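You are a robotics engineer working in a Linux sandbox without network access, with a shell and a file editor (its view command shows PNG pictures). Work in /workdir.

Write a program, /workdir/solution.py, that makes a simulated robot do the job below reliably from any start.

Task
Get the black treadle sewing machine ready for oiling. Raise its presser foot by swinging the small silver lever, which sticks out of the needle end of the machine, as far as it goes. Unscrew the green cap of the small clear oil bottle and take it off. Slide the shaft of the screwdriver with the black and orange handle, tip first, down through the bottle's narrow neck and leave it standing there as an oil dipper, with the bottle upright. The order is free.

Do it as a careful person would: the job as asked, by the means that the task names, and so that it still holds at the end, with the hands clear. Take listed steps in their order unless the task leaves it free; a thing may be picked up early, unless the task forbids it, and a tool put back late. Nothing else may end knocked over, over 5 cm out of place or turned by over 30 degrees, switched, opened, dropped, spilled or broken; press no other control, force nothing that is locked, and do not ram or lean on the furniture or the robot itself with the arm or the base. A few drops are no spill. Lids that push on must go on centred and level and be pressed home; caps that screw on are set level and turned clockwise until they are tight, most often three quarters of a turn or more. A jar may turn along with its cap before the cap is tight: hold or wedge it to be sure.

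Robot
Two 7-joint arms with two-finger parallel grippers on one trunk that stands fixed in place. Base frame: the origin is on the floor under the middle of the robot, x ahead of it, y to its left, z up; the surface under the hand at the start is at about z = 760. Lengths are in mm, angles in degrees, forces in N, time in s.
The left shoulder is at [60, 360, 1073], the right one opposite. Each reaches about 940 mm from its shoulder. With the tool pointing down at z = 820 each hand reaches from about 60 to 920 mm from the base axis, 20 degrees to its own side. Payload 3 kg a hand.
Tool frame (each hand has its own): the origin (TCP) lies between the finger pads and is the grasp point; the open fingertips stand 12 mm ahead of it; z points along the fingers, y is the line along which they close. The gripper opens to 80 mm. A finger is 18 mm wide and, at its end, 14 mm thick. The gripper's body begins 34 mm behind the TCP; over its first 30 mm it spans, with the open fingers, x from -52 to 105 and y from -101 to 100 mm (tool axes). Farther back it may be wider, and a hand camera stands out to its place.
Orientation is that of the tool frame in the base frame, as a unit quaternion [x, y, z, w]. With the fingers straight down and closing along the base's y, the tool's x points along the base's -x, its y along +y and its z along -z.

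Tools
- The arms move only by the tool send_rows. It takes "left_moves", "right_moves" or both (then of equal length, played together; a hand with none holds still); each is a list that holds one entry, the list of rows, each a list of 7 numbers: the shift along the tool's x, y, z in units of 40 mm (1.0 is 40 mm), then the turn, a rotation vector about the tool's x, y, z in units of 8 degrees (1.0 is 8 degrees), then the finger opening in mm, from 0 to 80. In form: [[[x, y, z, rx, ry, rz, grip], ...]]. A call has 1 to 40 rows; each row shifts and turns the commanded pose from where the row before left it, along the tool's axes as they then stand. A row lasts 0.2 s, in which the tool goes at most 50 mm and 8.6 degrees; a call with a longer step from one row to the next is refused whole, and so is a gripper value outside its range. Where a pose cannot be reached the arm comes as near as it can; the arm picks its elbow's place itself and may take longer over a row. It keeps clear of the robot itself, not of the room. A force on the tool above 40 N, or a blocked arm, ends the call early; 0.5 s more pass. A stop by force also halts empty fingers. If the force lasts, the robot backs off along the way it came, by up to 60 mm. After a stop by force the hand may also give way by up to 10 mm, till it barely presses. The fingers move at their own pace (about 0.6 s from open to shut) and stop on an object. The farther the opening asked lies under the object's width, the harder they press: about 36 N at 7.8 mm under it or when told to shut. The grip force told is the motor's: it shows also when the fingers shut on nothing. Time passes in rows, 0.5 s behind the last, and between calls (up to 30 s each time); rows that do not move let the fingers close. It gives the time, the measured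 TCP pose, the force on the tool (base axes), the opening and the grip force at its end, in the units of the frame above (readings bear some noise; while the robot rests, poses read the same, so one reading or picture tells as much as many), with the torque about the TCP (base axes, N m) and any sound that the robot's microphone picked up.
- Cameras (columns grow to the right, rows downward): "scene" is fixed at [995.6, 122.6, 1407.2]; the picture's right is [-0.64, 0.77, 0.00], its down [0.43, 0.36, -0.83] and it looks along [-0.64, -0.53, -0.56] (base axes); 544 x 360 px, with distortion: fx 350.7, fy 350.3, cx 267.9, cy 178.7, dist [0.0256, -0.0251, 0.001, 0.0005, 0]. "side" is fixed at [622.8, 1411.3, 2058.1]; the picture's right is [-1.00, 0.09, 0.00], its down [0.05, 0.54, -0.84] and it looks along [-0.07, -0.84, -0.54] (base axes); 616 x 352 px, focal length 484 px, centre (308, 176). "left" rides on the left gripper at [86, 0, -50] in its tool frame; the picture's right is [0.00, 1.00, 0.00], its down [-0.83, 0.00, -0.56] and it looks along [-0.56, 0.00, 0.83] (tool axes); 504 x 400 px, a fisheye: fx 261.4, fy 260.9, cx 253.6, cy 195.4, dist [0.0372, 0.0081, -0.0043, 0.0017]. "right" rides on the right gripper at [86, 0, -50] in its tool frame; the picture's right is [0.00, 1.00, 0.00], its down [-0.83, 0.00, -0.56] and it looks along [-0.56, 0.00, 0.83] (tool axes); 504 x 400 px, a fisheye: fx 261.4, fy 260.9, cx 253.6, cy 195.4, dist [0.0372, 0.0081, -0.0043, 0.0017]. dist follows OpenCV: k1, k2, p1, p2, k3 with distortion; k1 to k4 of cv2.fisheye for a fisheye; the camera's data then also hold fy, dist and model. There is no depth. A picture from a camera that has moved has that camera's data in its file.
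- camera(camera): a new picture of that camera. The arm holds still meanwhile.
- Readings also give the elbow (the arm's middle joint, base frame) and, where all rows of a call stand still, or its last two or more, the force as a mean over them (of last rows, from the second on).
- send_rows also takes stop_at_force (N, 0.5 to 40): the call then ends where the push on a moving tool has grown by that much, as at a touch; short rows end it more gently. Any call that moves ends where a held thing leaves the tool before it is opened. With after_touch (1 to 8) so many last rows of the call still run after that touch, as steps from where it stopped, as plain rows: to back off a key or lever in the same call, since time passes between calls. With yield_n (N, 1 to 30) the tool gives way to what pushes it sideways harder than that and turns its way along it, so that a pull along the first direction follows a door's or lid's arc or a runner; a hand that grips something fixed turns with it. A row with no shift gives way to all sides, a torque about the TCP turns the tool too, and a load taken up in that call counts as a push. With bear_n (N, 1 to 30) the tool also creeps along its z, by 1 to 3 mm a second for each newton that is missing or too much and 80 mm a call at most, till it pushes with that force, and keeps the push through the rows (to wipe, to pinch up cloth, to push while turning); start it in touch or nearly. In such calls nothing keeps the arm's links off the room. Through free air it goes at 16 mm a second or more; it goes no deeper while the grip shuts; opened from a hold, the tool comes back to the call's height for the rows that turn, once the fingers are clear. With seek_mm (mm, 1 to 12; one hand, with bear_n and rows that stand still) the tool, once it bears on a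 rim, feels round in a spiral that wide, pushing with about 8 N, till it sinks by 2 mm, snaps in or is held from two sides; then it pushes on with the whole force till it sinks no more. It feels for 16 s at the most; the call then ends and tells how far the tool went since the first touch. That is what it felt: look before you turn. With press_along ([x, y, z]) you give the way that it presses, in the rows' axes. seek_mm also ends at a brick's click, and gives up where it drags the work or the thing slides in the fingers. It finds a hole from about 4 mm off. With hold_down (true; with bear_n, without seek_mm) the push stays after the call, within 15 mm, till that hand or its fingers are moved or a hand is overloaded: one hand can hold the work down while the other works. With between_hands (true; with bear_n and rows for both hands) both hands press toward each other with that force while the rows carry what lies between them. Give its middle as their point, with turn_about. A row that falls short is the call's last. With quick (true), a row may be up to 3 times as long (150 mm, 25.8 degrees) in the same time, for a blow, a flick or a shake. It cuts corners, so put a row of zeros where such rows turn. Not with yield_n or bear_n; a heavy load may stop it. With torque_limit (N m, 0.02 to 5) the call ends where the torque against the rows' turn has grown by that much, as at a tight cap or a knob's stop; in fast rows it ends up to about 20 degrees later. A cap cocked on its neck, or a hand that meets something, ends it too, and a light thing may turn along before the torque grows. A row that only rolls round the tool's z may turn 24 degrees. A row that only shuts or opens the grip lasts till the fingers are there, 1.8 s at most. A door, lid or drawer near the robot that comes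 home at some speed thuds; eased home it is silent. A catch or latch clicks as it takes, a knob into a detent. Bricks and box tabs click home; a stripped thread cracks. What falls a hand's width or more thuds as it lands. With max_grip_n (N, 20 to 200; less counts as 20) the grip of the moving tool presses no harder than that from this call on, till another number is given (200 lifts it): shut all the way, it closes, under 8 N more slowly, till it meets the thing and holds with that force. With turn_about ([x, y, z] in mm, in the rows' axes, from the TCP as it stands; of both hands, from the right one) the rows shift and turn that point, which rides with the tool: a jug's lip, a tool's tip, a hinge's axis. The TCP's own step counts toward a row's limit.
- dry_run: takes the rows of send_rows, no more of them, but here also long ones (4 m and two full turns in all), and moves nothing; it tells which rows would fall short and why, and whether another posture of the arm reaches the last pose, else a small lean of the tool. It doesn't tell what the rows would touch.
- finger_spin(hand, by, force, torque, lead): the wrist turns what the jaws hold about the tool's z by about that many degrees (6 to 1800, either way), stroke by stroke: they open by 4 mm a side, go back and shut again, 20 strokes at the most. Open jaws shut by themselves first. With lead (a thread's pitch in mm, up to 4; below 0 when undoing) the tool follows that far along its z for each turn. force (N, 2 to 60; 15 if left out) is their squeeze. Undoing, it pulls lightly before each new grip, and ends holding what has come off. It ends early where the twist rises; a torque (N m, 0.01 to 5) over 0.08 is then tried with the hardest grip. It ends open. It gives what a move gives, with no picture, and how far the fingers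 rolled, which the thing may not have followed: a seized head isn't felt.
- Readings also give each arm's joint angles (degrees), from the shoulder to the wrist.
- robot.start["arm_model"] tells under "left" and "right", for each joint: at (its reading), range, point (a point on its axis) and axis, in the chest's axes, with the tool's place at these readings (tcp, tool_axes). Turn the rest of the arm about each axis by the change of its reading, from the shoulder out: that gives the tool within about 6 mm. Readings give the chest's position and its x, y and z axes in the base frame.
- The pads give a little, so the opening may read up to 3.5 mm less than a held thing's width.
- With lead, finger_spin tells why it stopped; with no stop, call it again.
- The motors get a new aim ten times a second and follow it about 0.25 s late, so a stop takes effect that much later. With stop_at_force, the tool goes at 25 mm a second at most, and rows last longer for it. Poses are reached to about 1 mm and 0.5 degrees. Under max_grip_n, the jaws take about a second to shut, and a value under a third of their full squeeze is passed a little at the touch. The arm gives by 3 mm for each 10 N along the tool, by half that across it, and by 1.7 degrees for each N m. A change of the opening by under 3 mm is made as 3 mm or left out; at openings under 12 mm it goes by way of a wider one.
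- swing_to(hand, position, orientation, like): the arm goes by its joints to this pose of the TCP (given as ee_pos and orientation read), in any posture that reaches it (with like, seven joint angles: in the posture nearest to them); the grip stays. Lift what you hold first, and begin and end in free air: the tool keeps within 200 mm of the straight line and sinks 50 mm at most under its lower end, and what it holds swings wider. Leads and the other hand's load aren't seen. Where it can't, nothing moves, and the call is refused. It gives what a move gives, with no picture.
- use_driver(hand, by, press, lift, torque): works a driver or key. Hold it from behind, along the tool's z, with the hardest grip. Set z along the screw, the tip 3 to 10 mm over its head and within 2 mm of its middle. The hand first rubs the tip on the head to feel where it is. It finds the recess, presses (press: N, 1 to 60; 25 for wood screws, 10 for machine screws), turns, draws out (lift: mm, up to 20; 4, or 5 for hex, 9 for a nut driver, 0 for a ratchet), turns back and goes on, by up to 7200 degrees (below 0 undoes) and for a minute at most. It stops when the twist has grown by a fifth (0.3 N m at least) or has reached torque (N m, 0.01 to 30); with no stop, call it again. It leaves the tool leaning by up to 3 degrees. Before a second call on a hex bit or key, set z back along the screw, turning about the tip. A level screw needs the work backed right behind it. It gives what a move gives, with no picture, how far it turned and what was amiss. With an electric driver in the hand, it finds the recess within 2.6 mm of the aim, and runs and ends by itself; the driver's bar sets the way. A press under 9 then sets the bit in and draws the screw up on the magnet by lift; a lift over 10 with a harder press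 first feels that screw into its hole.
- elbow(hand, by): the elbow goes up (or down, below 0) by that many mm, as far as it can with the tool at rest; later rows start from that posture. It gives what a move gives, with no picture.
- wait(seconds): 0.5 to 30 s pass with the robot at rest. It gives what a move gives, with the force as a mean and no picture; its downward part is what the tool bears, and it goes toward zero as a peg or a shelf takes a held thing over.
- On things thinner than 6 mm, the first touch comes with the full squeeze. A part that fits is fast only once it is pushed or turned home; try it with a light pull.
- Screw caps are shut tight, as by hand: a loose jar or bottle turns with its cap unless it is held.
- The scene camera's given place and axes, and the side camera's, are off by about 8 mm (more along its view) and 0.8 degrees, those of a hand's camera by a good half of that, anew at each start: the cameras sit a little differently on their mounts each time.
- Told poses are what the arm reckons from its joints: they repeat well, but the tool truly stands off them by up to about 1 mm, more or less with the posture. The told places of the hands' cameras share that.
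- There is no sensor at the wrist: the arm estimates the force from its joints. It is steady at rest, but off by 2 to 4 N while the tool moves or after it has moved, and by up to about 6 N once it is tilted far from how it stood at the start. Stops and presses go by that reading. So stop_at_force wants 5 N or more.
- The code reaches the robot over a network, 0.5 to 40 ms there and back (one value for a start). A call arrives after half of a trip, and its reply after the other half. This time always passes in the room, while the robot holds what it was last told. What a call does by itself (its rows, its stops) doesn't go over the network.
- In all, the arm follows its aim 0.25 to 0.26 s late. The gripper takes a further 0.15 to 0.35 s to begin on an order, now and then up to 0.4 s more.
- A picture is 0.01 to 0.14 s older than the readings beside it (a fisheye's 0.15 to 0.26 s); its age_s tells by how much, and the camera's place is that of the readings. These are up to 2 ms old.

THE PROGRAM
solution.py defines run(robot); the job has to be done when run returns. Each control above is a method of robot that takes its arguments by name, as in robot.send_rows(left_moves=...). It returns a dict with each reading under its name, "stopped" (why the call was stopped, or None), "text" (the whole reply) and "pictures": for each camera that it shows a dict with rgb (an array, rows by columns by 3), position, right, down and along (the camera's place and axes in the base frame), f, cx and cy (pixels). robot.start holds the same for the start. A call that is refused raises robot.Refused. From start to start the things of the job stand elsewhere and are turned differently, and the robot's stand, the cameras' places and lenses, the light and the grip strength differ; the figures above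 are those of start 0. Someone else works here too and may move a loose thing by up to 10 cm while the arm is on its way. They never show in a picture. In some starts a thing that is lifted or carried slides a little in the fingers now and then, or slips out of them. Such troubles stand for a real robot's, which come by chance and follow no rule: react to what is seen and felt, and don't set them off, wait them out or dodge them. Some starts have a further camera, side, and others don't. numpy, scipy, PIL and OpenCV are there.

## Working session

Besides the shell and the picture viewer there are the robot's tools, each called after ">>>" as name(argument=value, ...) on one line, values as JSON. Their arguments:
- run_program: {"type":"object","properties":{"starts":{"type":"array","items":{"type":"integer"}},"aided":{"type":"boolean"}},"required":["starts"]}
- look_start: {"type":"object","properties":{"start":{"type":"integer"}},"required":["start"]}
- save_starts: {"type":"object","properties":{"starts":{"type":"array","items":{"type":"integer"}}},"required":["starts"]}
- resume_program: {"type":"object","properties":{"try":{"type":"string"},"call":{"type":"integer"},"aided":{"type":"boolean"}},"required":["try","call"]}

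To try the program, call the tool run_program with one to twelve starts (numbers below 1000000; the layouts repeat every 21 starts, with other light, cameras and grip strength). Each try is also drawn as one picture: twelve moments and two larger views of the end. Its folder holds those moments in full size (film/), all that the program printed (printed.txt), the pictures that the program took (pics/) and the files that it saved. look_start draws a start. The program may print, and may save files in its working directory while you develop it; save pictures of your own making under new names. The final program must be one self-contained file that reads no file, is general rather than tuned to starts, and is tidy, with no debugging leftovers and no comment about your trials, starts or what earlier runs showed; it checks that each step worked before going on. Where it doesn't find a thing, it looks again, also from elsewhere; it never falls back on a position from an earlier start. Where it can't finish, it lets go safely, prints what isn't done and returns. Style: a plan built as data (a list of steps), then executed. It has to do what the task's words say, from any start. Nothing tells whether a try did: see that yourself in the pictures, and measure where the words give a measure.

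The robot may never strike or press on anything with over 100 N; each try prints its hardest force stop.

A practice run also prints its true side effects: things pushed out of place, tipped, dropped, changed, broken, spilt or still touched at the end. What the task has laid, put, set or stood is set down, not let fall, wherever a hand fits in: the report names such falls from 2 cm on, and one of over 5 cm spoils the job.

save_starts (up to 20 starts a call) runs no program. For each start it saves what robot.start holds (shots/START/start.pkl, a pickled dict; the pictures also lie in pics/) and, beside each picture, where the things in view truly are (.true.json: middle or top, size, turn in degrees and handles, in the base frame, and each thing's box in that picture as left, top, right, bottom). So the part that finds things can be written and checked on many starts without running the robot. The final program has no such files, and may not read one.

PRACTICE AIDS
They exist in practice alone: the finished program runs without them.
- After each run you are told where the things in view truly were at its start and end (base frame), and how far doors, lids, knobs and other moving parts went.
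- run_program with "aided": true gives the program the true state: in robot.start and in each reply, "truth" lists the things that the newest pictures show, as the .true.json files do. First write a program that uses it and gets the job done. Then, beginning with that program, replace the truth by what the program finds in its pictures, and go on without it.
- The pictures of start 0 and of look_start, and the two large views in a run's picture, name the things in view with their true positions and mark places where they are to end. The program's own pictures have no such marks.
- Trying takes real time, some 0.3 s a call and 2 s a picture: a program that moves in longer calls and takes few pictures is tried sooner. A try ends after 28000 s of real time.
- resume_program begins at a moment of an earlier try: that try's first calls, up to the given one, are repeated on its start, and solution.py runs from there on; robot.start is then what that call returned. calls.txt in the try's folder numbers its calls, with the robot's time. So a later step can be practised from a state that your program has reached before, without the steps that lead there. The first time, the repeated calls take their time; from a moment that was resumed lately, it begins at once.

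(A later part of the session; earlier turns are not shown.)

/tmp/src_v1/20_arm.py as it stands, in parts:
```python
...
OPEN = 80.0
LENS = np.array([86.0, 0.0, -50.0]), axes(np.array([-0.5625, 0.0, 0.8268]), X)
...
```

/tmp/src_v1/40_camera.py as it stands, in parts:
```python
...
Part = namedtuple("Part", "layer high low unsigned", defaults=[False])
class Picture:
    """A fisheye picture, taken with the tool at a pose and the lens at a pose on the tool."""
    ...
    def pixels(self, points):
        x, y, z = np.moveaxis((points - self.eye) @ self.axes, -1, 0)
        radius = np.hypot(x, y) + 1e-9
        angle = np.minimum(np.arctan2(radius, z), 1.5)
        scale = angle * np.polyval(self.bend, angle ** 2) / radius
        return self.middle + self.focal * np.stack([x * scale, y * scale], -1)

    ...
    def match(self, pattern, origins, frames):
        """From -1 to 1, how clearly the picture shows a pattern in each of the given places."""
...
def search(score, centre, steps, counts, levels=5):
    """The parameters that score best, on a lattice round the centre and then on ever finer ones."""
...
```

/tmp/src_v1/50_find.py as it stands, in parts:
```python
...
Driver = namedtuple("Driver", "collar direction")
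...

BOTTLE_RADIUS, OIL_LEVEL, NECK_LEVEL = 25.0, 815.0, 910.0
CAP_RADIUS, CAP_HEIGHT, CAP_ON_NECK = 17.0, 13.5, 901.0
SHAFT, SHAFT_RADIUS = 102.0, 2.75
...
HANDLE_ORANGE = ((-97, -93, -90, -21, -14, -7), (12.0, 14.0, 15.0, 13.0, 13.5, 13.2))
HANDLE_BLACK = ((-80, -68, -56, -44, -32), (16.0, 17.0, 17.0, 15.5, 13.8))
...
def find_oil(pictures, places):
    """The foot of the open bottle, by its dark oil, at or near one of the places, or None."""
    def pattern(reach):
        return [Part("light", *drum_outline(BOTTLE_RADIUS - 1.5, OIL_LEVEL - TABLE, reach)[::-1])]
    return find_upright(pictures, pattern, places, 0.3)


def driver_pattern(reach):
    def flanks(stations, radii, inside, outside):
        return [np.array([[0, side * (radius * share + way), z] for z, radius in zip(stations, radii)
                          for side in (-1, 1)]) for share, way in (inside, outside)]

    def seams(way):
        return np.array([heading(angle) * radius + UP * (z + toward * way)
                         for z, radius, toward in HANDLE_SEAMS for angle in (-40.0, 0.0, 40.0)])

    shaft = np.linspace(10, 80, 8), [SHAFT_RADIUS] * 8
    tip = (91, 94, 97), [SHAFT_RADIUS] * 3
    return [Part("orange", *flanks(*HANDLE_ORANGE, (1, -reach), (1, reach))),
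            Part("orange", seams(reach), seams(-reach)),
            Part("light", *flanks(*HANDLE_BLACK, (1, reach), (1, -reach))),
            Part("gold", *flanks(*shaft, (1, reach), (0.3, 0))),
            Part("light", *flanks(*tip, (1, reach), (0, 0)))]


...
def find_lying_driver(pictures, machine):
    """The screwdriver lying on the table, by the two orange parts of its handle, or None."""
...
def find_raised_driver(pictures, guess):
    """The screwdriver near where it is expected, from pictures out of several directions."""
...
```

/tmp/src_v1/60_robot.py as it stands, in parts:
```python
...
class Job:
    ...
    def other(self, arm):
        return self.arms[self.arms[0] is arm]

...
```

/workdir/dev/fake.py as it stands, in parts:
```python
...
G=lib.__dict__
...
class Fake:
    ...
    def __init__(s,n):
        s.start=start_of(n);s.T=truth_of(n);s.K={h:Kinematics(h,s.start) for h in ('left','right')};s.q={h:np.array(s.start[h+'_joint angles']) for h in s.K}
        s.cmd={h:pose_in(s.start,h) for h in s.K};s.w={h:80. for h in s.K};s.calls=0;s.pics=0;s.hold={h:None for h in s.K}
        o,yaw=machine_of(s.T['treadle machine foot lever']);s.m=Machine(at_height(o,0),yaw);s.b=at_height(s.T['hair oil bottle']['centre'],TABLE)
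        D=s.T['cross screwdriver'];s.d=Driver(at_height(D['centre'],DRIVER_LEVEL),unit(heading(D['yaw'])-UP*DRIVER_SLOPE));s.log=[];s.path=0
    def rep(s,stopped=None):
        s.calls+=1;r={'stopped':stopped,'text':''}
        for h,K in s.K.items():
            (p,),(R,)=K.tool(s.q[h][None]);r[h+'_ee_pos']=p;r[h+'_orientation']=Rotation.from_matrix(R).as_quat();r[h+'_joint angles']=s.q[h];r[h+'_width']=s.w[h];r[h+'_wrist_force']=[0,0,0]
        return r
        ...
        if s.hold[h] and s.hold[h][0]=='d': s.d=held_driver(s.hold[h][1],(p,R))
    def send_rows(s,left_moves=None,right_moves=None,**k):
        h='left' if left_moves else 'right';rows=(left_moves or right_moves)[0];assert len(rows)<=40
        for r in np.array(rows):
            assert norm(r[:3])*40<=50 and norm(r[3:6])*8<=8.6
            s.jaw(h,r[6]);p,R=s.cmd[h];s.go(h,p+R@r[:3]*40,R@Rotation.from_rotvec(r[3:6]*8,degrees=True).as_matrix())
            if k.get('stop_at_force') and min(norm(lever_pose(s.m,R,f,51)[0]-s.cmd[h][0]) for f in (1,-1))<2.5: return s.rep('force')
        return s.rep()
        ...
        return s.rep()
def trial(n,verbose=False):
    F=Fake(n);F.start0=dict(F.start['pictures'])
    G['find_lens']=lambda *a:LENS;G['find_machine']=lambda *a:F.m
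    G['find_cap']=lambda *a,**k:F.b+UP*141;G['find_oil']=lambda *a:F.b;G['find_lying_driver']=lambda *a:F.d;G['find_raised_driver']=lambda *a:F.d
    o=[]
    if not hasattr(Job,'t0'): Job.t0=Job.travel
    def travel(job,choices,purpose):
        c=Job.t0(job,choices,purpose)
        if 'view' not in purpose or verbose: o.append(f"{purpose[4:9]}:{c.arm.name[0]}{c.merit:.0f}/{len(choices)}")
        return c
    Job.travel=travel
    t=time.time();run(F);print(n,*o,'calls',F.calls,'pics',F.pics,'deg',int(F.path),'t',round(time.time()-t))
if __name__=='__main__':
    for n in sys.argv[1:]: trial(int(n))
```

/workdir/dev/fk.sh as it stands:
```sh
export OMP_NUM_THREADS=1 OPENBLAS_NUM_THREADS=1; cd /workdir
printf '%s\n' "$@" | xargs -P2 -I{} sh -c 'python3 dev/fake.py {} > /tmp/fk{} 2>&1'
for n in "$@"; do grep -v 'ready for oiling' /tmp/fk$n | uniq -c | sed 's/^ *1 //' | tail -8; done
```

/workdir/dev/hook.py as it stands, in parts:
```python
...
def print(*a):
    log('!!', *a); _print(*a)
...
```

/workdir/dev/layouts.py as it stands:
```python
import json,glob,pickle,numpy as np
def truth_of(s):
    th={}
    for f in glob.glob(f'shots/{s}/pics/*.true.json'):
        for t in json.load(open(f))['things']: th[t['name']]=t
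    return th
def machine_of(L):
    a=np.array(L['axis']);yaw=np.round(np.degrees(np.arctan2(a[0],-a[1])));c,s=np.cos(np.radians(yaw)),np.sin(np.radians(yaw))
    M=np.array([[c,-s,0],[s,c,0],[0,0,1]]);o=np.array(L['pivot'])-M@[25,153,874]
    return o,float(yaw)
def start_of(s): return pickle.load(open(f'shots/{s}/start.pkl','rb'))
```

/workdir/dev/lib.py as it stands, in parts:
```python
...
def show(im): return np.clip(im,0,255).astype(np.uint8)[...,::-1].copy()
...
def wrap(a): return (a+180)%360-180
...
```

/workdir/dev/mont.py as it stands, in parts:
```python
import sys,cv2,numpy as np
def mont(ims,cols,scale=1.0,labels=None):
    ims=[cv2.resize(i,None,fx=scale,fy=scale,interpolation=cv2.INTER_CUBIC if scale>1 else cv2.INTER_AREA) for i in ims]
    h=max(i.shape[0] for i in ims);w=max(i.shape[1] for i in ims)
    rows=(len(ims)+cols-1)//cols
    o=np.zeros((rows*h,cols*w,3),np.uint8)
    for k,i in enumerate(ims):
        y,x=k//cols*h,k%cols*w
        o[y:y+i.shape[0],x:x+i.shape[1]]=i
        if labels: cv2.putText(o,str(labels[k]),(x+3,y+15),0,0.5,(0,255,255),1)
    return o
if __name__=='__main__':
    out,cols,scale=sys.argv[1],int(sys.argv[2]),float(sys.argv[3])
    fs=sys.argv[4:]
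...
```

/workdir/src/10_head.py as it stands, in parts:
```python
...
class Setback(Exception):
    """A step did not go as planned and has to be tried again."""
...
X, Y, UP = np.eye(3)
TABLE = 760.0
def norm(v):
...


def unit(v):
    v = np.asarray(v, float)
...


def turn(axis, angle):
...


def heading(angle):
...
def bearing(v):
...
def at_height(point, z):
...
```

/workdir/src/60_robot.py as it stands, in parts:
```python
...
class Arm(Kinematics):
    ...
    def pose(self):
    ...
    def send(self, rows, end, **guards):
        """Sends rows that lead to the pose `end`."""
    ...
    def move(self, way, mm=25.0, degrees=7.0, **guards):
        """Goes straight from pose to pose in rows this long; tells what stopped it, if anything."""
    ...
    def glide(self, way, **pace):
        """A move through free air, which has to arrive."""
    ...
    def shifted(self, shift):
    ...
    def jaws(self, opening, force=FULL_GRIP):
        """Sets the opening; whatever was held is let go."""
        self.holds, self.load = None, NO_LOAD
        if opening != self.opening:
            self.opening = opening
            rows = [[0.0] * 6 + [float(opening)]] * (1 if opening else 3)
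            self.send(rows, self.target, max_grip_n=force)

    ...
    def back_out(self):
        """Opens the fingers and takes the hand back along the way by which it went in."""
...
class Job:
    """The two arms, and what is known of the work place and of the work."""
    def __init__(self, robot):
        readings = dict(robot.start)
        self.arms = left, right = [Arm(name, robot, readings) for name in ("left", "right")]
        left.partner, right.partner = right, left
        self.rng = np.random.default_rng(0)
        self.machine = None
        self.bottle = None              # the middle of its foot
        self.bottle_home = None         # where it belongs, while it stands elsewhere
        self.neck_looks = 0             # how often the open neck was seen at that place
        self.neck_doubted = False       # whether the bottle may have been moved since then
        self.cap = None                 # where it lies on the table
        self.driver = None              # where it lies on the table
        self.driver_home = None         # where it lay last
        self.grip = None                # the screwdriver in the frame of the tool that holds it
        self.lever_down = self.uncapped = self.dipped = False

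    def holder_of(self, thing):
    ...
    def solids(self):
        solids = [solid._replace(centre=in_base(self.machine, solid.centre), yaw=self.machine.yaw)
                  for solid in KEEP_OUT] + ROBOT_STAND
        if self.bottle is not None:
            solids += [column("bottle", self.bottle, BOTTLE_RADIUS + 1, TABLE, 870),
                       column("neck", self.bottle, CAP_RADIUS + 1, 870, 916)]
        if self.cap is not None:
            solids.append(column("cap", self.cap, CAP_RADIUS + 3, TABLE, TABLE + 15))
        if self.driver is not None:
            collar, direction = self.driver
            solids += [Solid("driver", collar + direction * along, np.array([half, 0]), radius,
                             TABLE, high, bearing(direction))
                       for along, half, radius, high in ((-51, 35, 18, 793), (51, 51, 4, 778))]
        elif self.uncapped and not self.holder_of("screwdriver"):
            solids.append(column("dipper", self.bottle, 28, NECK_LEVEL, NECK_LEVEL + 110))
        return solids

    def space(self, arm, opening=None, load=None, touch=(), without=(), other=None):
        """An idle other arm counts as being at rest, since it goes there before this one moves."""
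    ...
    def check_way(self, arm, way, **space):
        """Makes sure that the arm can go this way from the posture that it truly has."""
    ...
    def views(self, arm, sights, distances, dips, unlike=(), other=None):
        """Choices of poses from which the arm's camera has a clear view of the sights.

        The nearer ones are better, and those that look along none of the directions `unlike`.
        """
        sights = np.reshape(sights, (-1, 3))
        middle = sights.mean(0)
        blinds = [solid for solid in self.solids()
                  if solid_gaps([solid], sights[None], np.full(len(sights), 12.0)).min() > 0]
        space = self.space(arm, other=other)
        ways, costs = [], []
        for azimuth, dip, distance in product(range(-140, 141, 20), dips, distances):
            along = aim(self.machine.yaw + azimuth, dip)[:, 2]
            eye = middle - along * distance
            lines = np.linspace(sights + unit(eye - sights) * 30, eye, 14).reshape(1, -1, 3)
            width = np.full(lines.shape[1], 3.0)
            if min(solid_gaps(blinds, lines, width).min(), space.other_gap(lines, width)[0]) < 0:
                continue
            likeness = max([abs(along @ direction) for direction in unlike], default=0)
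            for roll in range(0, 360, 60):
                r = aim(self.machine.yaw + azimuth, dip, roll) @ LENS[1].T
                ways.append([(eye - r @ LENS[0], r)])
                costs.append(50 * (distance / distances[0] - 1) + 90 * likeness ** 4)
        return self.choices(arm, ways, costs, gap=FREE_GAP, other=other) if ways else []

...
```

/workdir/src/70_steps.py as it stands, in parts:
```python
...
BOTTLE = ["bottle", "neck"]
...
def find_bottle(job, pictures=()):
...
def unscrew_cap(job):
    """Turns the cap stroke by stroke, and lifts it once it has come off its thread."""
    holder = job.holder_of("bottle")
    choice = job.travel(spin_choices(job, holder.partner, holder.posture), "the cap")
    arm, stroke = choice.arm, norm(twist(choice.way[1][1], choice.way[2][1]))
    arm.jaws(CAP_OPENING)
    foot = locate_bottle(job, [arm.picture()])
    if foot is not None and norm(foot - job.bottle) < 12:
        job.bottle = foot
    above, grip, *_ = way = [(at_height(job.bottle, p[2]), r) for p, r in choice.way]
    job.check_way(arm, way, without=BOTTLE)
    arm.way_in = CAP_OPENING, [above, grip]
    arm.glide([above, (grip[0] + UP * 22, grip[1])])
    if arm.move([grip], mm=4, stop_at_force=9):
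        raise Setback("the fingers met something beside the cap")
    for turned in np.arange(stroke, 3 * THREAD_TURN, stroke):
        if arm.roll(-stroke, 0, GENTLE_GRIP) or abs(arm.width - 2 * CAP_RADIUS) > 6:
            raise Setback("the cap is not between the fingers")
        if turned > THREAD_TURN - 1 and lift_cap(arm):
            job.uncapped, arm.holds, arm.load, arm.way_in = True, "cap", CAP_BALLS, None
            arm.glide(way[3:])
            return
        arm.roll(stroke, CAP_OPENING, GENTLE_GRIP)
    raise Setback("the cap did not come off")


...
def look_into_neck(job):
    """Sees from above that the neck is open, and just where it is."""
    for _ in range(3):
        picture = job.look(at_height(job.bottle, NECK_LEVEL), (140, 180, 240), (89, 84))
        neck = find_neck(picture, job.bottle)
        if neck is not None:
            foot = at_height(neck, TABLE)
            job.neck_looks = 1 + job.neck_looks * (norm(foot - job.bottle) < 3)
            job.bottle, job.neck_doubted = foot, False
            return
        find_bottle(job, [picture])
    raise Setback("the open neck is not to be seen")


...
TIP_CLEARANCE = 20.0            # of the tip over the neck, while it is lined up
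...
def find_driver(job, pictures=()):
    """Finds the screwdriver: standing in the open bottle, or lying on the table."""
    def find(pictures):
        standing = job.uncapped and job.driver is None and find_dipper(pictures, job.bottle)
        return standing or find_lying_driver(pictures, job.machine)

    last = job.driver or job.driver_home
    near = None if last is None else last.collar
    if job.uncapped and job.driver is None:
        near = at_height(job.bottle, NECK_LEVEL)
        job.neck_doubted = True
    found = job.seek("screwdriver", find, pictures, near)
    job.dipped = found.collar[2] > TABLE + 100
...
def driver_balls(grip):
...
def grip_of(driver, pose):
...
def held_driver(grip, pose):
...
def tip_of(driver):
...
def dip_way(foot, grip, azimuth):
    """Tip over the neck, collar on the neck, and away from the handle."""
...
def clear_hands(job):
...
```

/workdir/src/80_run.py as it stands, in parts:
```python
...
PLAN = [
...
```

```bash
    return [(down + shift, r) for shift in (UP * 40, UP * 10, 0, -r[:, 2] * 70)]


def lay_choices(job, arm, grip, start, places):
    space = dict(load=driver_balls(grip), **AT_DRIVER)
    ways, costs = [lay_way(grip, place) for place in places], np.arange(len(places))
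    return job.onward(arm, start, ways, costs, **space) or job.choices(arm, ways, costs, **space)


def driver_places(job, driver):
    """Free places for the screwdriver on the table, those nearest to the given one first."""
    places = []
    for x, y, angle in sorted(lattice((35, 35, 30), (5, 5, 2)), key=lambda k: norm(k * [1, 1, 1.5])):
        place = Driver(driver.collar + [x, y, 0], turn(UP, angle) @ driver.direction)
        under = (place.collar + np.outer((-85, -50, 0, 45, 90), place.direction)) * [1, 1, 0]
        if on_free_table(job, under + UP * TABLE, 24, ["driver"]).all():
            places.append(place)
    return places


def lay_driver(job, places=None):
    """Lays the screwdriver on the table: at one of the places, or else near where it lay."""
    arm = job.holder_of("screwdriver")
    places = places or driver_places(job, job.driver_home)[:40]
    choice = job.travel(lay_choices(job, arm, job.grip, arm.posture, places),
                        "a place for the screwdriver")
    _, over, down, away = choice.way
    arm.glide([over], mm=12)
    arm.move([(down[0] - UP * 3, down[1])], mm=1.5, stop_at_force=7)
    job.driver, arm.way_in = places[choice.index], (DRIVER_OPENING, [away, down])
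    arm.back_out()


def shift_driver(job):
    """Lays the screwdriver at the nearest place from which it can be taken into the bottle."""
    grips = HANDLE_GRIPS + COLLAR_GRIPS
    picks = pick_choices(job, grips)
    for place in driver_places(job, job.driver)[:60]:
        able = [pick for pick in picks if any(lay.lead for lay in lay_choices(
            job, pick.arm, grip_of(job.driver, pick.way[2]), pick.postures[-1], [place]))]
        if able and any(pick.merit > 40 for pick in dipping_picks(job.supposing(driver=place))):
            take_driver(job, able, grips)
            return lay_driver(job, [place])
    raise Setback("there is no better place for the screwdriver")


def pick_driver(job):
    """Takes the screwdriver with an arm and a grip that can bring it into the bottle."""
    picks = dipping_picks(job)
    if not picks:
        shift_driver(job)
    take_driver(job, picks or dipping_picks(job), HANDLE_GRIPS)


def watching_views(job, dip):
    """Views for the other hand of the screwdriver over the bottle, across the fingers' way."""
    sights = [at_height(job.bottle, z) for z in (800, NECK_LEVEL + 30, NECK_LEVEL + 135)]
    return job.views(dip.arm.partner, sights, (260, 330, 420, 520), (5, 20, 35, 50),
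                     [dip.way[0][1][:, 2], UP], dip.postures[::2])


def bring_over_neck(job, arm):
    """Takes the tip over the neck, and the other hand to where it sees that, if it can."""
    dips = dip_choices(job, arm, job.grip, arm.posture)[:8]
    views = {dip.index: watching_views(job, dip) for dip in dips}
    seen = {index: max([view.merit for view in views[index]], default=-200) for index in views}
    dip = job.travel([dip._replace(merit=dip.merit + seen[dip.index] / 2) for dip in dips],
                     "the bottle's neck")
    watching = any(job.swing_to(arm.partner, view.postures[0]) for view in views[dip.index][:4])
    return job.machine.yaw - 135 + 15 * dip.index, [arm, arm.partner][:1 + watching]


def line_up(job, arm, azimuth, lookers):
    """Corrects the hand till the pictures show the tip over the neck; returns the way in."""
    for _ in range(5):
        pictures = [looker.picture() for looker in lookers]
        if job.neck_looks < 2 and pictures[1:] and not bottle_stands_at(pictures[1], job.bottle):
            job.neck_doubted = True
            raise Setback("the bottle does not seem to be where it was")
        seen = find_raised_driver(pictures, held_driver(job.grip, arm.pose))
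        if seen is None:
            raise Setback("the screwdriver is not to be seen in the hand")
        job.grip = grip_of(seen, arm.pose)
        arm.load, way = driver_balls(job.grip), dip_way(job.bottle, job.grip, azimuth)
        job.check_way(arm, way, touch=BOTTLE)
        if max(norm((point - job.bottle)[:2]) for point in (tip_of(seen), seen.collar)) < 3.5:
            return way
        arm.glide(way[:1], mm=10, degrees=3)
    raise Setback("the tip does not stay over the neck")


def dip_driver(job):
    """Slides the shaft into the neck until the handle rests on it, and lets go."""
    arm = job.holder_of("screwdriver")
    azimuth, lookers = bring_over_neck(job, arm)
    above, (seated, r), away = line_up(job, arm, azimuth, lookers)
    arm.glide([(above[0] - UP * (TIP_CLEARANCE - 8), r)], mm=6, degrees=2)
    stopped = (arm.move([(above[0] - UP * (TIP_CLEARANCE + 8), r)], mm=2, stop_at_force=7)
               or arm.move([(seated + UP * 10, r)], mm=5, stop_at_force=8)
               or arm.move([(seated - UP * 12, r)], mm=1.5, stop_at_force=7))
    if not stopped or arm.pose[0][2] > seated[2] + 14:
        arm.move([above], mm=10)
        job.neck_doubted = job.neck_looks < 2
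        raise Setback("the screwdriver did not go into the neck")
    arm.way_in = OPEN, [away, arm.target]
    arm.back_out()
    find_driver(job, [looker.picture() for looker in lookers])


def clear_hands(job):
    for arm in sorted(job.arms, key=lambda arm: -norm(arm.posture - arm.rest)):
        if not arm.holds:
            job.send_to_rest(arm)


E
cat > src/80_run.py <<'E'
# ---------------------------------------------------------------------------------------------
# The plan and its execution
# ---------------------------------------------------------------------------------------------

# The first step that is due is taken: it is not done, it is ready, and it has tries left.
Step = namedtuple("Step", "name action tries done ready")

PLAN = [
    Step("find the sewing machine", survey, 2,
         done=lambda job: job.machine is not None,
         ready=lambda job: True),
    Step("find the bottle", find_bottle, 2,
         done=lambda job: job.bottle is not None,
         ready=lambda job: job.machine is not None),
    Step("find the screwdriver", find_driver, 6,
         done=lambda job: job.driver or job.holder_of("screwdriver") or job.dipped,
         ready=lambda job: job.machine is not None),
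    Step("raise the presser foot", swing_lever, 4,
         done=lambda job: job.lever_down,
         ready=lambda job: job.machine is not None),
    Step("hold the bottle", hold_bottle, 8,
         done=lambda job: job.holder_of("bottle") or job.uncapped,
         ready=lambda job: job.bottle is not None),
    Step("unscrew the cap", unscrew_cap, 5,
         done=lambda job: job.uncapped,
         ready=lambda job: job.holder_of("bottle")),
    Step("lay the cap down", lay_cap_down, 4,
         done=lambda job: not job.holder_of("cap"),
         ready=lambda job: True),
    Step("see where the cap is", find_fallen_cap, 2,
         done=lambda job: job.cap is not None or not job.uncapped,
         ready=lambda job: not job.holder_of("cap")),
    Step("let go of the bottle", release_bottle, 8,
         done=lambda job: not job.holder_of("bottle"),
         ready=lambda job: True),
    Step("leave the bottle in its place", return_bottle, 6,
         done=lambda job: job.bottle_home is None,
         ready=lambda job: not any(arm.holds for arm in job.arms)),
    Step("look into the neck", look_into_neck, 8,
         done=lambda job: job.dipped or (job.neck_looks and not job.neck_doubted),
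         ready=lambda job: job.uncapped),
    Step("pick up the screwdriver", pick_driver, 10,
         done=lambda job: job.holder_of("screwdriver") or job.dipped,
         ready=lambda job: job.neck_looks and job.driver and not job.holder_of("cap")),
    Step("stand the screwdriver in the bottle", dip_driver, 10,
         done=lambda job: job.dipped,
         ready=lambda job: job.holder_of("screwdriver")),
    Step("put the screwdriver down again", lay_driver, 3,
         done=lambda job: not job.holder_of("screwdriver"),
         ready=lambda job: True),
    Step("clear the hands", clear_hands, 4,
         done=lambda job: all(arm.resting for arm in job.arms),
         ready=lambda job: True),
]


def run(robot):
    job = Job(robot)
    tries = {step.name: step.tries for step in PLAN}
    while due := [step for step in PLAN
                  if tries[step.name] and not step.done(job) and step.ready(job)]:
        step = due[0]
        tries[step.name] -= 1
        try:
            step.action(job)
        except Setback as setback:
            print(f"{step.name}: {setback}")
    undone = [step.name for step in PLAN if not step.done(job)]
    print("Not done: " + "; ".join(undone) if undone else "The machine is ready for oiling.")
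E
```

```text
(no output)
```

```bash
cd /workdir && python3 - <<'E'
import re
def sub(f,a,b,n=1):
    s=open(f).read(); assert a in s,(f,a); open(f,'w').write(s.replace(a,b,n))
R='src/60_robot.py';S='src/70_steps.py';P='src/80_run.py';F='src/50_find.py'
sub(R,"""            rows = [[0.0] * 6 + [float(opening)]] * (1 if opening else 3)
            self.send(rows, self.target, max_grip_n=force)""","""            self.send([[0.0] * 6 + [float(opening)]] * 2, self.target, max_grip_n=force)""")
sub(R,"""        elif self.uncapped and not self.holder_of("screwdriver"):""","""        elif self.driver_home is not None and not self.holder_of("screwdriver"):""")
sub(R,"        space = self.space(arm, other=other)\n","        space = self.space(arm, other=None if other is None else other[0])\n")
sub(R,"""        self.neck_looks = 0             # how often the open neck was seen at that place
        self.neck_doubted = False       # whether the bottle may have been moved since then
""","""        self.neck_looks = 0             # how often the open neck was seen at that place
        self.neck_sure = False          # nothing has cast doubt on that place since
""")
sub(S,"job.bottle, job.neck_doubted = foot, False","job.bottle, job.neck_sure = foot, True")
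sub(S,"""        standing = job.uncapped and job.driver is None and find_dipper(pictures, job.bottle)
        return standing or find_lying_driver(pictures, job.machine)

    last = job.driver or job.driver_home
    near = None if last is None else last.collar
    if job.uncapped and job.driver is None:
        near = at_height(job.bottle, NECK_LEVEL)
        job.neck_doubted = True
""","""        standing = let_go and find_dipper(pictures, job.bottle)
        return standing or find_lying_driver(pictures, job.machine)

    let_go = job.driver is None and job.driver_home is not None
    near = None if job.driver is None else job.driver.collar
    if let_go:
        near, job.neck_sure = (at_height(job.bottle, NECK_LEVEL) + job.driver_home.collar) / 2, False
""")
sub(S,"""    if foot is not None and norm(foot - job.bottle) < 12:
        job.bottle = foot
""","""    if foot is None or norm(foot - job.bottle) > 12:
        job.uncapped = True
        raise Setback("the cap is not to be seen on the bottle")
    job.bottle = foot
""")
sub(S,"return job.machine.yaw - 135 + 15 * dip.index, [arm, arm.partner][:1 + watching]","return bearing(dip.way[1][0] - dip.way[2][0]), [arm, arm.partner][:1 + watching]")
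s=open(S).read()
a=s.index("def line_up(");b=s.index("def clear_hands(")
s=s[:a]+'''def check_bottle(job, picture):
    """Makes sure by its oil that the bottle still stands where its neck was seen."""
    foot = find_oil([picture], job.bottle[None])
    if job.neck_looks < 2 and (foot is None or norm(foot - job.bottle) > 6):
        job.neck_sure = False
        find_bottle(job, [picture])
        raise Setback("the bottle does not seem to be where it was")


def line_up(job, lookers, azimuth, foot):
    """Corrects the hand till the pictures show the shaft over the foot; returns the way in."""
    arm = lookers[0]
    for _ in range(5):
        pictures = [looker.picture() for looker in lookers]
        for picture in pictures[1:]:
            check_bottle(job, picture)
        seen = find_raised_driver(pictures, held_driver(job.grip, arm.pose))
        if seen is None:
            raise Setback("the screwdriver is not to be seen in the hand")
        job.grip = grip_of(seen, arm.pose)
        arm.load, way = driver_balls(job.grip), dip_way(foot, job.grip, azimuth)
        job.check_way(arm, way, touch=BOTTLE)
        if max(norm((point - foot)[:2]) for point in (tip_of(seen), seen.collar)) < 4:
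            return way
        arm.glide(way[:1], mm=10, degrees=3)
    raise Setback("the tip does not stay over the neck")


def slide_in(arm, above, seated):
    """Lowers the shaft by feel; tells whether the handle came to rest on the neck."""
    arm.glide([(above[0] - UP * (TIP_CLEARANCE - 8), above[1])], mm=6, degrees=2)
    stopped = (arm.move([arm.shifted(-UP * 16)], mm=2, stop_at_force=7)
               or arm.move([(seated[0] + UP * 10, seated[1])], mm=5, stop_at_force=8)
               or arm.move([arm.shifted(-UP * 22)], mm=1.5, stop_at_force=7))
    return bool(stopped) and arm.pose[0][2] < seated[0][2] + 14


def dip_driver(job):
    """Slides the shaft into the neck and lets go; where it meets the rim, it tries beside that."""
    arm = job.holder_of("screwdriver")
    azimuth, lookers = bring_over_neck(job, arm)
    for offset in ((0, 0, 0), (0, 0, 0), (4, 0, 0), (-4, 0, 0), (0, 4, 0), (0, -4, 0)):
        above, seated, away = line_up(job, lookers, azimuth, job.bottle + turn(UP, azimuth) @ offset)
        if slide_in(arm, above, seated):
            arm.way_in = OPEN, [away, arm.target]
            arm.back_out()
            return find_driver(job, [looker.picture() for looker in lookers])
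        arm.move([above], mm=10)
    job.neck_sure = False
    raise Setback("the screwdriver did not go into the neck")


'''+s[b:]
open(S,'w').write(s)
sub(P,"""# The first step that is due is taken: it is not done, it is ready, and it has tries left.
Step = namedtuple("Step", "name action tries done ready")""","""# The first step that is due is taken: it is ready and not done, and there are tries left for it and
# for the step that it prepares.
Step = namedtuple("Step", "name action tries done ready prepares", defaults=[None])""")
sub(P,"""         ready=lambda job: job.bottle is not None),""","""         ready=lambda job: job.bottle is not None, prepares="unscrew the cap"),""")
sub(P,"""         done=lambda job: job.dipped or (job.neck_looks and not job.neck_doubted),
         ready=lambda job: job.uncapped),""","""         done=lambda job: job.neck_sure or job.dipped,
         ready=lambda job: job.uncapped and not any(arm.holds for arm in job.arms)),""")
sub(P,"""         ready=lambda job: job.neck_looks and job.driver and not job.holder_of("cap")),""","""         ready=lambda job: job.neck_sure and job.driver,
         prepares="stand the screwdriver in the bottle"),""")
sub(P,"""         ready=lambda job: job.holder_of("screwdriver")),""","""         ready=lambda job: job.neck_sure and job.holder_of("screwdriver")),""")
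sub(P,"""    Step("put the screwdriver down again", lay_driver, 3,""","""    Step("put the screwdriver down again", lay_driver, 10,""")
sub(P,"""    while due := [step for step in PLAN
                  if tries[step.name] and not step.done(job) and step.ready(job)]:""","""    while due := [step for step in PLAN if step.ready(job) and not step.done(job)
                  and tries[step.name] and tries[step.prepares or step.name]]:""")
sub(F,'''def driver_pattern(reach):''','''def find_neck(picture, foot):
    """The mouth of the bottle near where it should be, seen from above as a dark disc; or None."""
    def score(reach):
        ring = heading(np.arange(0, 360, 10.0))
        pattern = [Part("light", ring * (MOUTH_RADIUS + reach), ring * (MOUTH_RADIUS - reach))]
        return lambda places: picture.match(pattern, places, np.tile(np.eye(3), (len(places), 1, 1)))

    place, mark = search(score(2), at_height(foot, NECK_LEVEL), (1.5, 1.5, 0), (12, 12, 0), 2)
    return search(score(0.6), place, (0.5, 0.5, 0), (4, 4, 0), 3)[0] if mark > 0.6 else None


def driver_pattern(reach):''')
sub(F,"BOTTLE_RADIUS, OIL_LEVEL, NECK_LEVEL = 25.0, 815.0, 910.0","BOTTLE_RADIUS, MOUTH_RADIUS, OIL_LEVEL, NECK_LEVEL = 25.0, 10.0, 815.0, 910.0")
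s=open(F).read().rstrip('\n')+'''


def find_dipper(pictures, foot):
    """The screwdriver, if it stands in the bottle with its handle on the neck; else None."""
    mouth = at_height(foot, NECK_LEVEL)
    seen = find_raised_driver(pictures, Driver(mouth, -UP))
    return seen if seen and norm(seen.collar - mouth) < 16 and seen.direction[2] < -0.9 else None


'''
open(F,'w').write(s)
# stand-in
K='dev/fake.py'
sub(K,"assert norm(r[:3])*40<=50 and norm(r[3:6])*8<=8.6","assert norm(r[:3])*40<=50 and norm(r[3:6])*8<=(8.6 if np.abs(r[:5]).max()>0 else 24)\n            if s.slip(h): return s.rep('the held thing left the tool')")
sub(K,"            if k.get('stop_at_force') and min","            if k.get('stop_at_force') and s.hold[h] and s.hold[h][0]=='d' and norm(s.d.collar-at_height(s.b,909))<3: return s.rep('force')\n            if k.get('stop_at_force') and min")
sub(K,"    def send_rows(","""    def slip(s,h):
        if s.hold[h] and s.hold[h][0] in s.slips and s.cmd[h][0][2]>(925 if s.hold[h][0]=='c' else 830):
            s.slips[s.hold[h][0]]-=1
            if s.slips[s.hold[h][0]]==0:
                if s.hold[h][0]=='d': s.d=Driver(s.d0.collar+[8,12,0],turn(UP,15)@s.d0.direction)
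                else: s.c=at_height(s.cmd[h][0],TABLE)
                s.hold[h]=None;s.w[h]=0;return True
    def send_rows(""")
sub(K,"s.log=[];s.path=0","s.log=[];s.path=0;s.d0=s.d;s.c=None;s.slips=eval(os.environ.get('SLIPS','{}'))")
sub(K,"""    G['find_cap']=lambda *a,**k:F.b+UP*141;G['find_oil']=lambda *a:F.b;G['find_lying_driver']=lambda *a:F.d;G['find_raised_driver']=lambda *a:F.d
""","    patch(F)\n")
sub(K,"def trial(","""def patch(F):
    G['find_cap']=lambda p,m,level=901:(F.b+UP*141 if F.c is None else None) if level>800 else F.c;G['find_oil']=lambda *a:F.b;G['find_lying_driver']=lambda *a:F.d;G['find_raised_driver']=lambda *a:F.d;G['find_neck']=lambda *a:F.b+UP*150
def trial(""")
sub(K,"    Job.travel=travel\n","""    Job.travel=travel
    b0=G['bring_over_neck']
    def b(job,arm):
        r=b0(job,arm);o.append('W' if len(r[1])>1 else 'BLIND');
        if len(r[1])>1:
            e=arm.partner.pose;v=at_height(job.bottle,950)-e[0]-e[1]@LENS[0];o.append(f"d{norm(v):.0f},a{abs(wrap(bearing(v)-r[0])):.0f},p{-np.degrees(np.arcsin(unit(v)[2])):.0f}")
        return r
    G['bring_over_neck']=b
""")
sub(K,"""{c.merit:.0f}/{len(choices)}\"""","""{c.merit:.0f}{'>' if c.lead else '/'}{len(choices)}\"""")
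sub('dev/t14.py',"    G['find_cap']=lambda *a,**k:F.b+UP*141;G['find_oil']=lambda *a:F.b;G['find_lying_driver']=lambda *a:F.d;G['find_raised_driver']=lambda *a:F.d\n","    patch(F)\n")
E
time sh dev/fk.sh $(seq 0 20)
```

```text
0 lever:r73/335 bottl:l68/16 cap:r46/4 ace f:r75>107 screw:r84/10 bottl:r108>4 W d253,a80,p15 calls 107 pics 11 deg 1361 t 17
1 lever:l47/20 bottl:r70/15 cap:l61/2 ace f:l66>10 screw:l62/1 bottl:l110>3 W d259,a85,p0 calls 101 pics 11 deg 1112 t 14
2 lever:l64/361 bottl:l79/15 cap:r61/2 ace f:r52>8 screw:r88/14 bottl:r116>4 W d259,a85,p0 calls 96 pics 11 deg 1036 t 16
3 lever:r18/6 bottl:r78/27 cap:l52/2 ace f:l89>26 screw:r84/19 bottl:r109>2 W d259,a75,p0 calls 95 pics 11 deg 1194 t 13
4 lever:r65/563 bottl:l61/8 cap:r46/3 ace f:r51>21 screw:l84/18 bottl:l111>2 W d248,a180,p31 calls 101 pics 11 deg 1285 t 16
5 lever:l62/404 bottl:r84/24 cap:l56/7 ace f:l89>165 screw:r92/20 bottl:r121>8 W d253,a90,p15 calls 92 pics 11 deg 1080 t 29
6 lever:r67/528 bottl:r57/13 bottl:l75/13 cap:r55/4 ace f:r64>41 bottl:r51/12 screw:r84/6 bottl:r101>3 W d323,a55,p16 calls 126 pics 13 deg 1352 t 34
7 lever:r66/980 bottl:l63/4 cap:r48/2 ace f:r44/3 screw:l95/20 bottl:l115>3 W d259,a70,p0 calls 99 pics 11 deg 1228 t 24
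8 lever:r67/820 bottl:l81/15 cap:r60/2 ace f:r67>69 screw:r94/15 bottl:r115>6 W d259,a75,p0 calls 102 pics 11 deg 1282 t 23
9 lever:l64/361 bottl:r84/20 cap:l59/2 ace f:l88>89 screw:l52/5 ace f:l62>1 screw:l73/3 bottl:l82>1 W d318,a75,p32 calls 113 pics 12 deg 1320 t 19
10 lever:r55/72 bottl:l74/12 cap:r61/2 ace f:r74>21 screw:l80/12 bottl:l97>3 W d253,a85,p15 calls 102 pics 11 deg 1136 t 12
11 lever:l63/966 bottl:r56/11 bottl:l76/9 cap:r61/2 ace f:r74>41 bottl:r55/10 screw:r93/18 bottl:r116>6 W d253,a70,p15 calls 127 pics 13 deg 1468 t 30
12 lever:r65/442 bottl:l72/16 cap:r51/4 ace f:r79>129 screw:r44/7 ace f:r62>1 screw:r78/4 bottl:r84>1 W d318,a85,p32 calls 117 pics 12 deg 1355 t 21
13 lever:r40/32 bottl:r86/46 cap:l57/2 ace f:l95>32 screw:l17/1 ace f:l57>1 screw:r47/1 bottl:r85>1 W d253,a120,p15 calls 109 pics 12 deg 1237 t 15
14 lever:r64/988 bottl:l75/9 cap:r52/1 ace f:r84>64 screw:l81/20 bottl:l104>4 W d253,a130,p15 calls 97 pics 11 deg 1117 t 25
15 lever:r66/734 bottl:r69/14 cap:l44/1 ace f:l87>143 screw:l94/10 bottl:l118>3 W d253,a105,p15 calls 89 pics 11 deg 693 t 22
16 lever:r63/618 bottl:l83/18 cap:r62/2 ace f:r61>24 screw:r41/1 bottl:r89/1 W d259,a85,p0 calls 106 pics 11 deg 1482 t 16
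17 lever:l68/154 bottl:r75/12 cap:l62/1 ace f:l91>110 screw:l85/9 bottl:l113>4 W d253,a95,p15 calls 90 pics 11 deg 929 t 16
18 lever:r64/741 bottl:l61/5 cap:r54/1 ace f:r50>10 screw:l89/20 bottl:l110>2 W d259,a75,p0 calls 95 pics 11 deg 1068 t 18
19 lever:r58/209 bottl:r63/4 cap:l48/3 ace f:l87>16 screw:l91/20 bottl:l121>8 W d253,a105,p15 calls 94 pics 11 deg 1024 t 21
20 lever:l70/409 bottl:r92/37 cap:l62/2 ace f:l78>76 screw:l90/6 bottl:l115>3 W d253,a110,p15 calls 91 pics 11 deg 909 t 20
real	3m42.665s
user	6m12.192s
sys	0m43.469s
```

```bash
cd /workdir && cat >> dev/lib.py <<'E'
class _U(pickle.Unpickler):
    def find_class(s,m,n):
        return globals()[n] if n in ('Driver','Machine') else super().find_class(m,n)
def finds(run): return _U(open(f'/workdir/runs/{run}/finds.pkl','rb')).load()
def pic_of(s):
    P=Picture(s['data'],s['pose'],s['lens']);P.rgb=s['data']['rgb'];P.truth=s['truth'];P.call=s['call'];return P
def strip(P,d,S=4,draw=True):
    """picture resampled in the plane of the axis that faces the camera"""
    across=unit(np.cross(d.direction,P.eye-d.collar))
    g=np.stack(np.meshgrid(np.arange(-115,115,1/S),np.arange(-26,26,1/S)),-1);pts=d.collar+g[...,:1]*d.direction+g[...,1:]*across
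    im=show(cv2.remap(P.rgb,P.pixels(pts).astype(np.float32),None,cv2.INTER_CUBIC)*1.2)
    if draw:
        for a in range(-110,111,10): cv2.line(im,((a+115)*S,0),((a+115)*S,10 if a%50 else 22),(0,255,0))
        for b in range(-20,21,5): cv2.line(im,(0,(b+26)*S),(10 if b else 25,(b+26)*S),(0,255,0))
        for z,r in list(zip(*HANDLE_ORANGE))+list(zip(*HANDLE_BLACK))+[(z,SHAFT_RADIUS) for z in (10,50,90,SHAFT)]:
            for sg in (-1,1): cv2.circle(im,(int((z+115)*S),int((26+sg*r)*S)),1,(255,255,0),-1)
    return im
E
cat > dev/t20.py <<'E'
from lib import *
F=finds('012_start2');print([(f['name'],len(f['pictures'])) for f in F])
ims=[]
f=F[-3];P=pic_of(f['pictures'][0]);d=Driver(np.array([726,14,773.5]),unit(heading(89.)-UP*.035));ims.append(strip(P,d))
for f in F[-2:]:
    for s in f['pictures'][:: 1 if f is F[-1] else 2]:
        P=pic_of(s);d=Driver(*f['args'][0]);ims.append(strip(P,d));print(d,P.truth['D']['centre'],P.truth['D']['handles'],P.eye)
cv2.imwrite('view/a.png',np.vstack(ims))
E
python3 dev/t20.py
```

```text
[('find_machine', 2), ('find_cap', 2), ('find_lying_driver', 2), ('find_machine', 1), ('find_cap', 1), ('find_cap', 1), ('find_lying_driver', 1), ('find_raised_driver', 2), ('find_raised_driver', 2)]
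Driver(collar=array([ 665.6, -185. , 1033.7]), direction=array([-0.,  0., -1.])) [665.0, -183.0, 1035.0] [[666.0, -185.0, 1092.0]] [ 808.9   55.2 1028.5]
Driver(collar=array([ 665.3, -184.2, 1033.8]), direction=array([ 0.,  0., -1.])) [667.0, -184.0, 1034.0] [[669.0, -184.0, 1091.0]] [ 708.9   71.4 1097.5]
Driver(collar=array([ 665.3, -184.2, 1033.8]), direction=array([ 0.,  0., -1.])) [667.0, -184.0, 1034.0] [[668.0, -185.0, 1091.0]] [ 713.4   90.8 1026.8]
```

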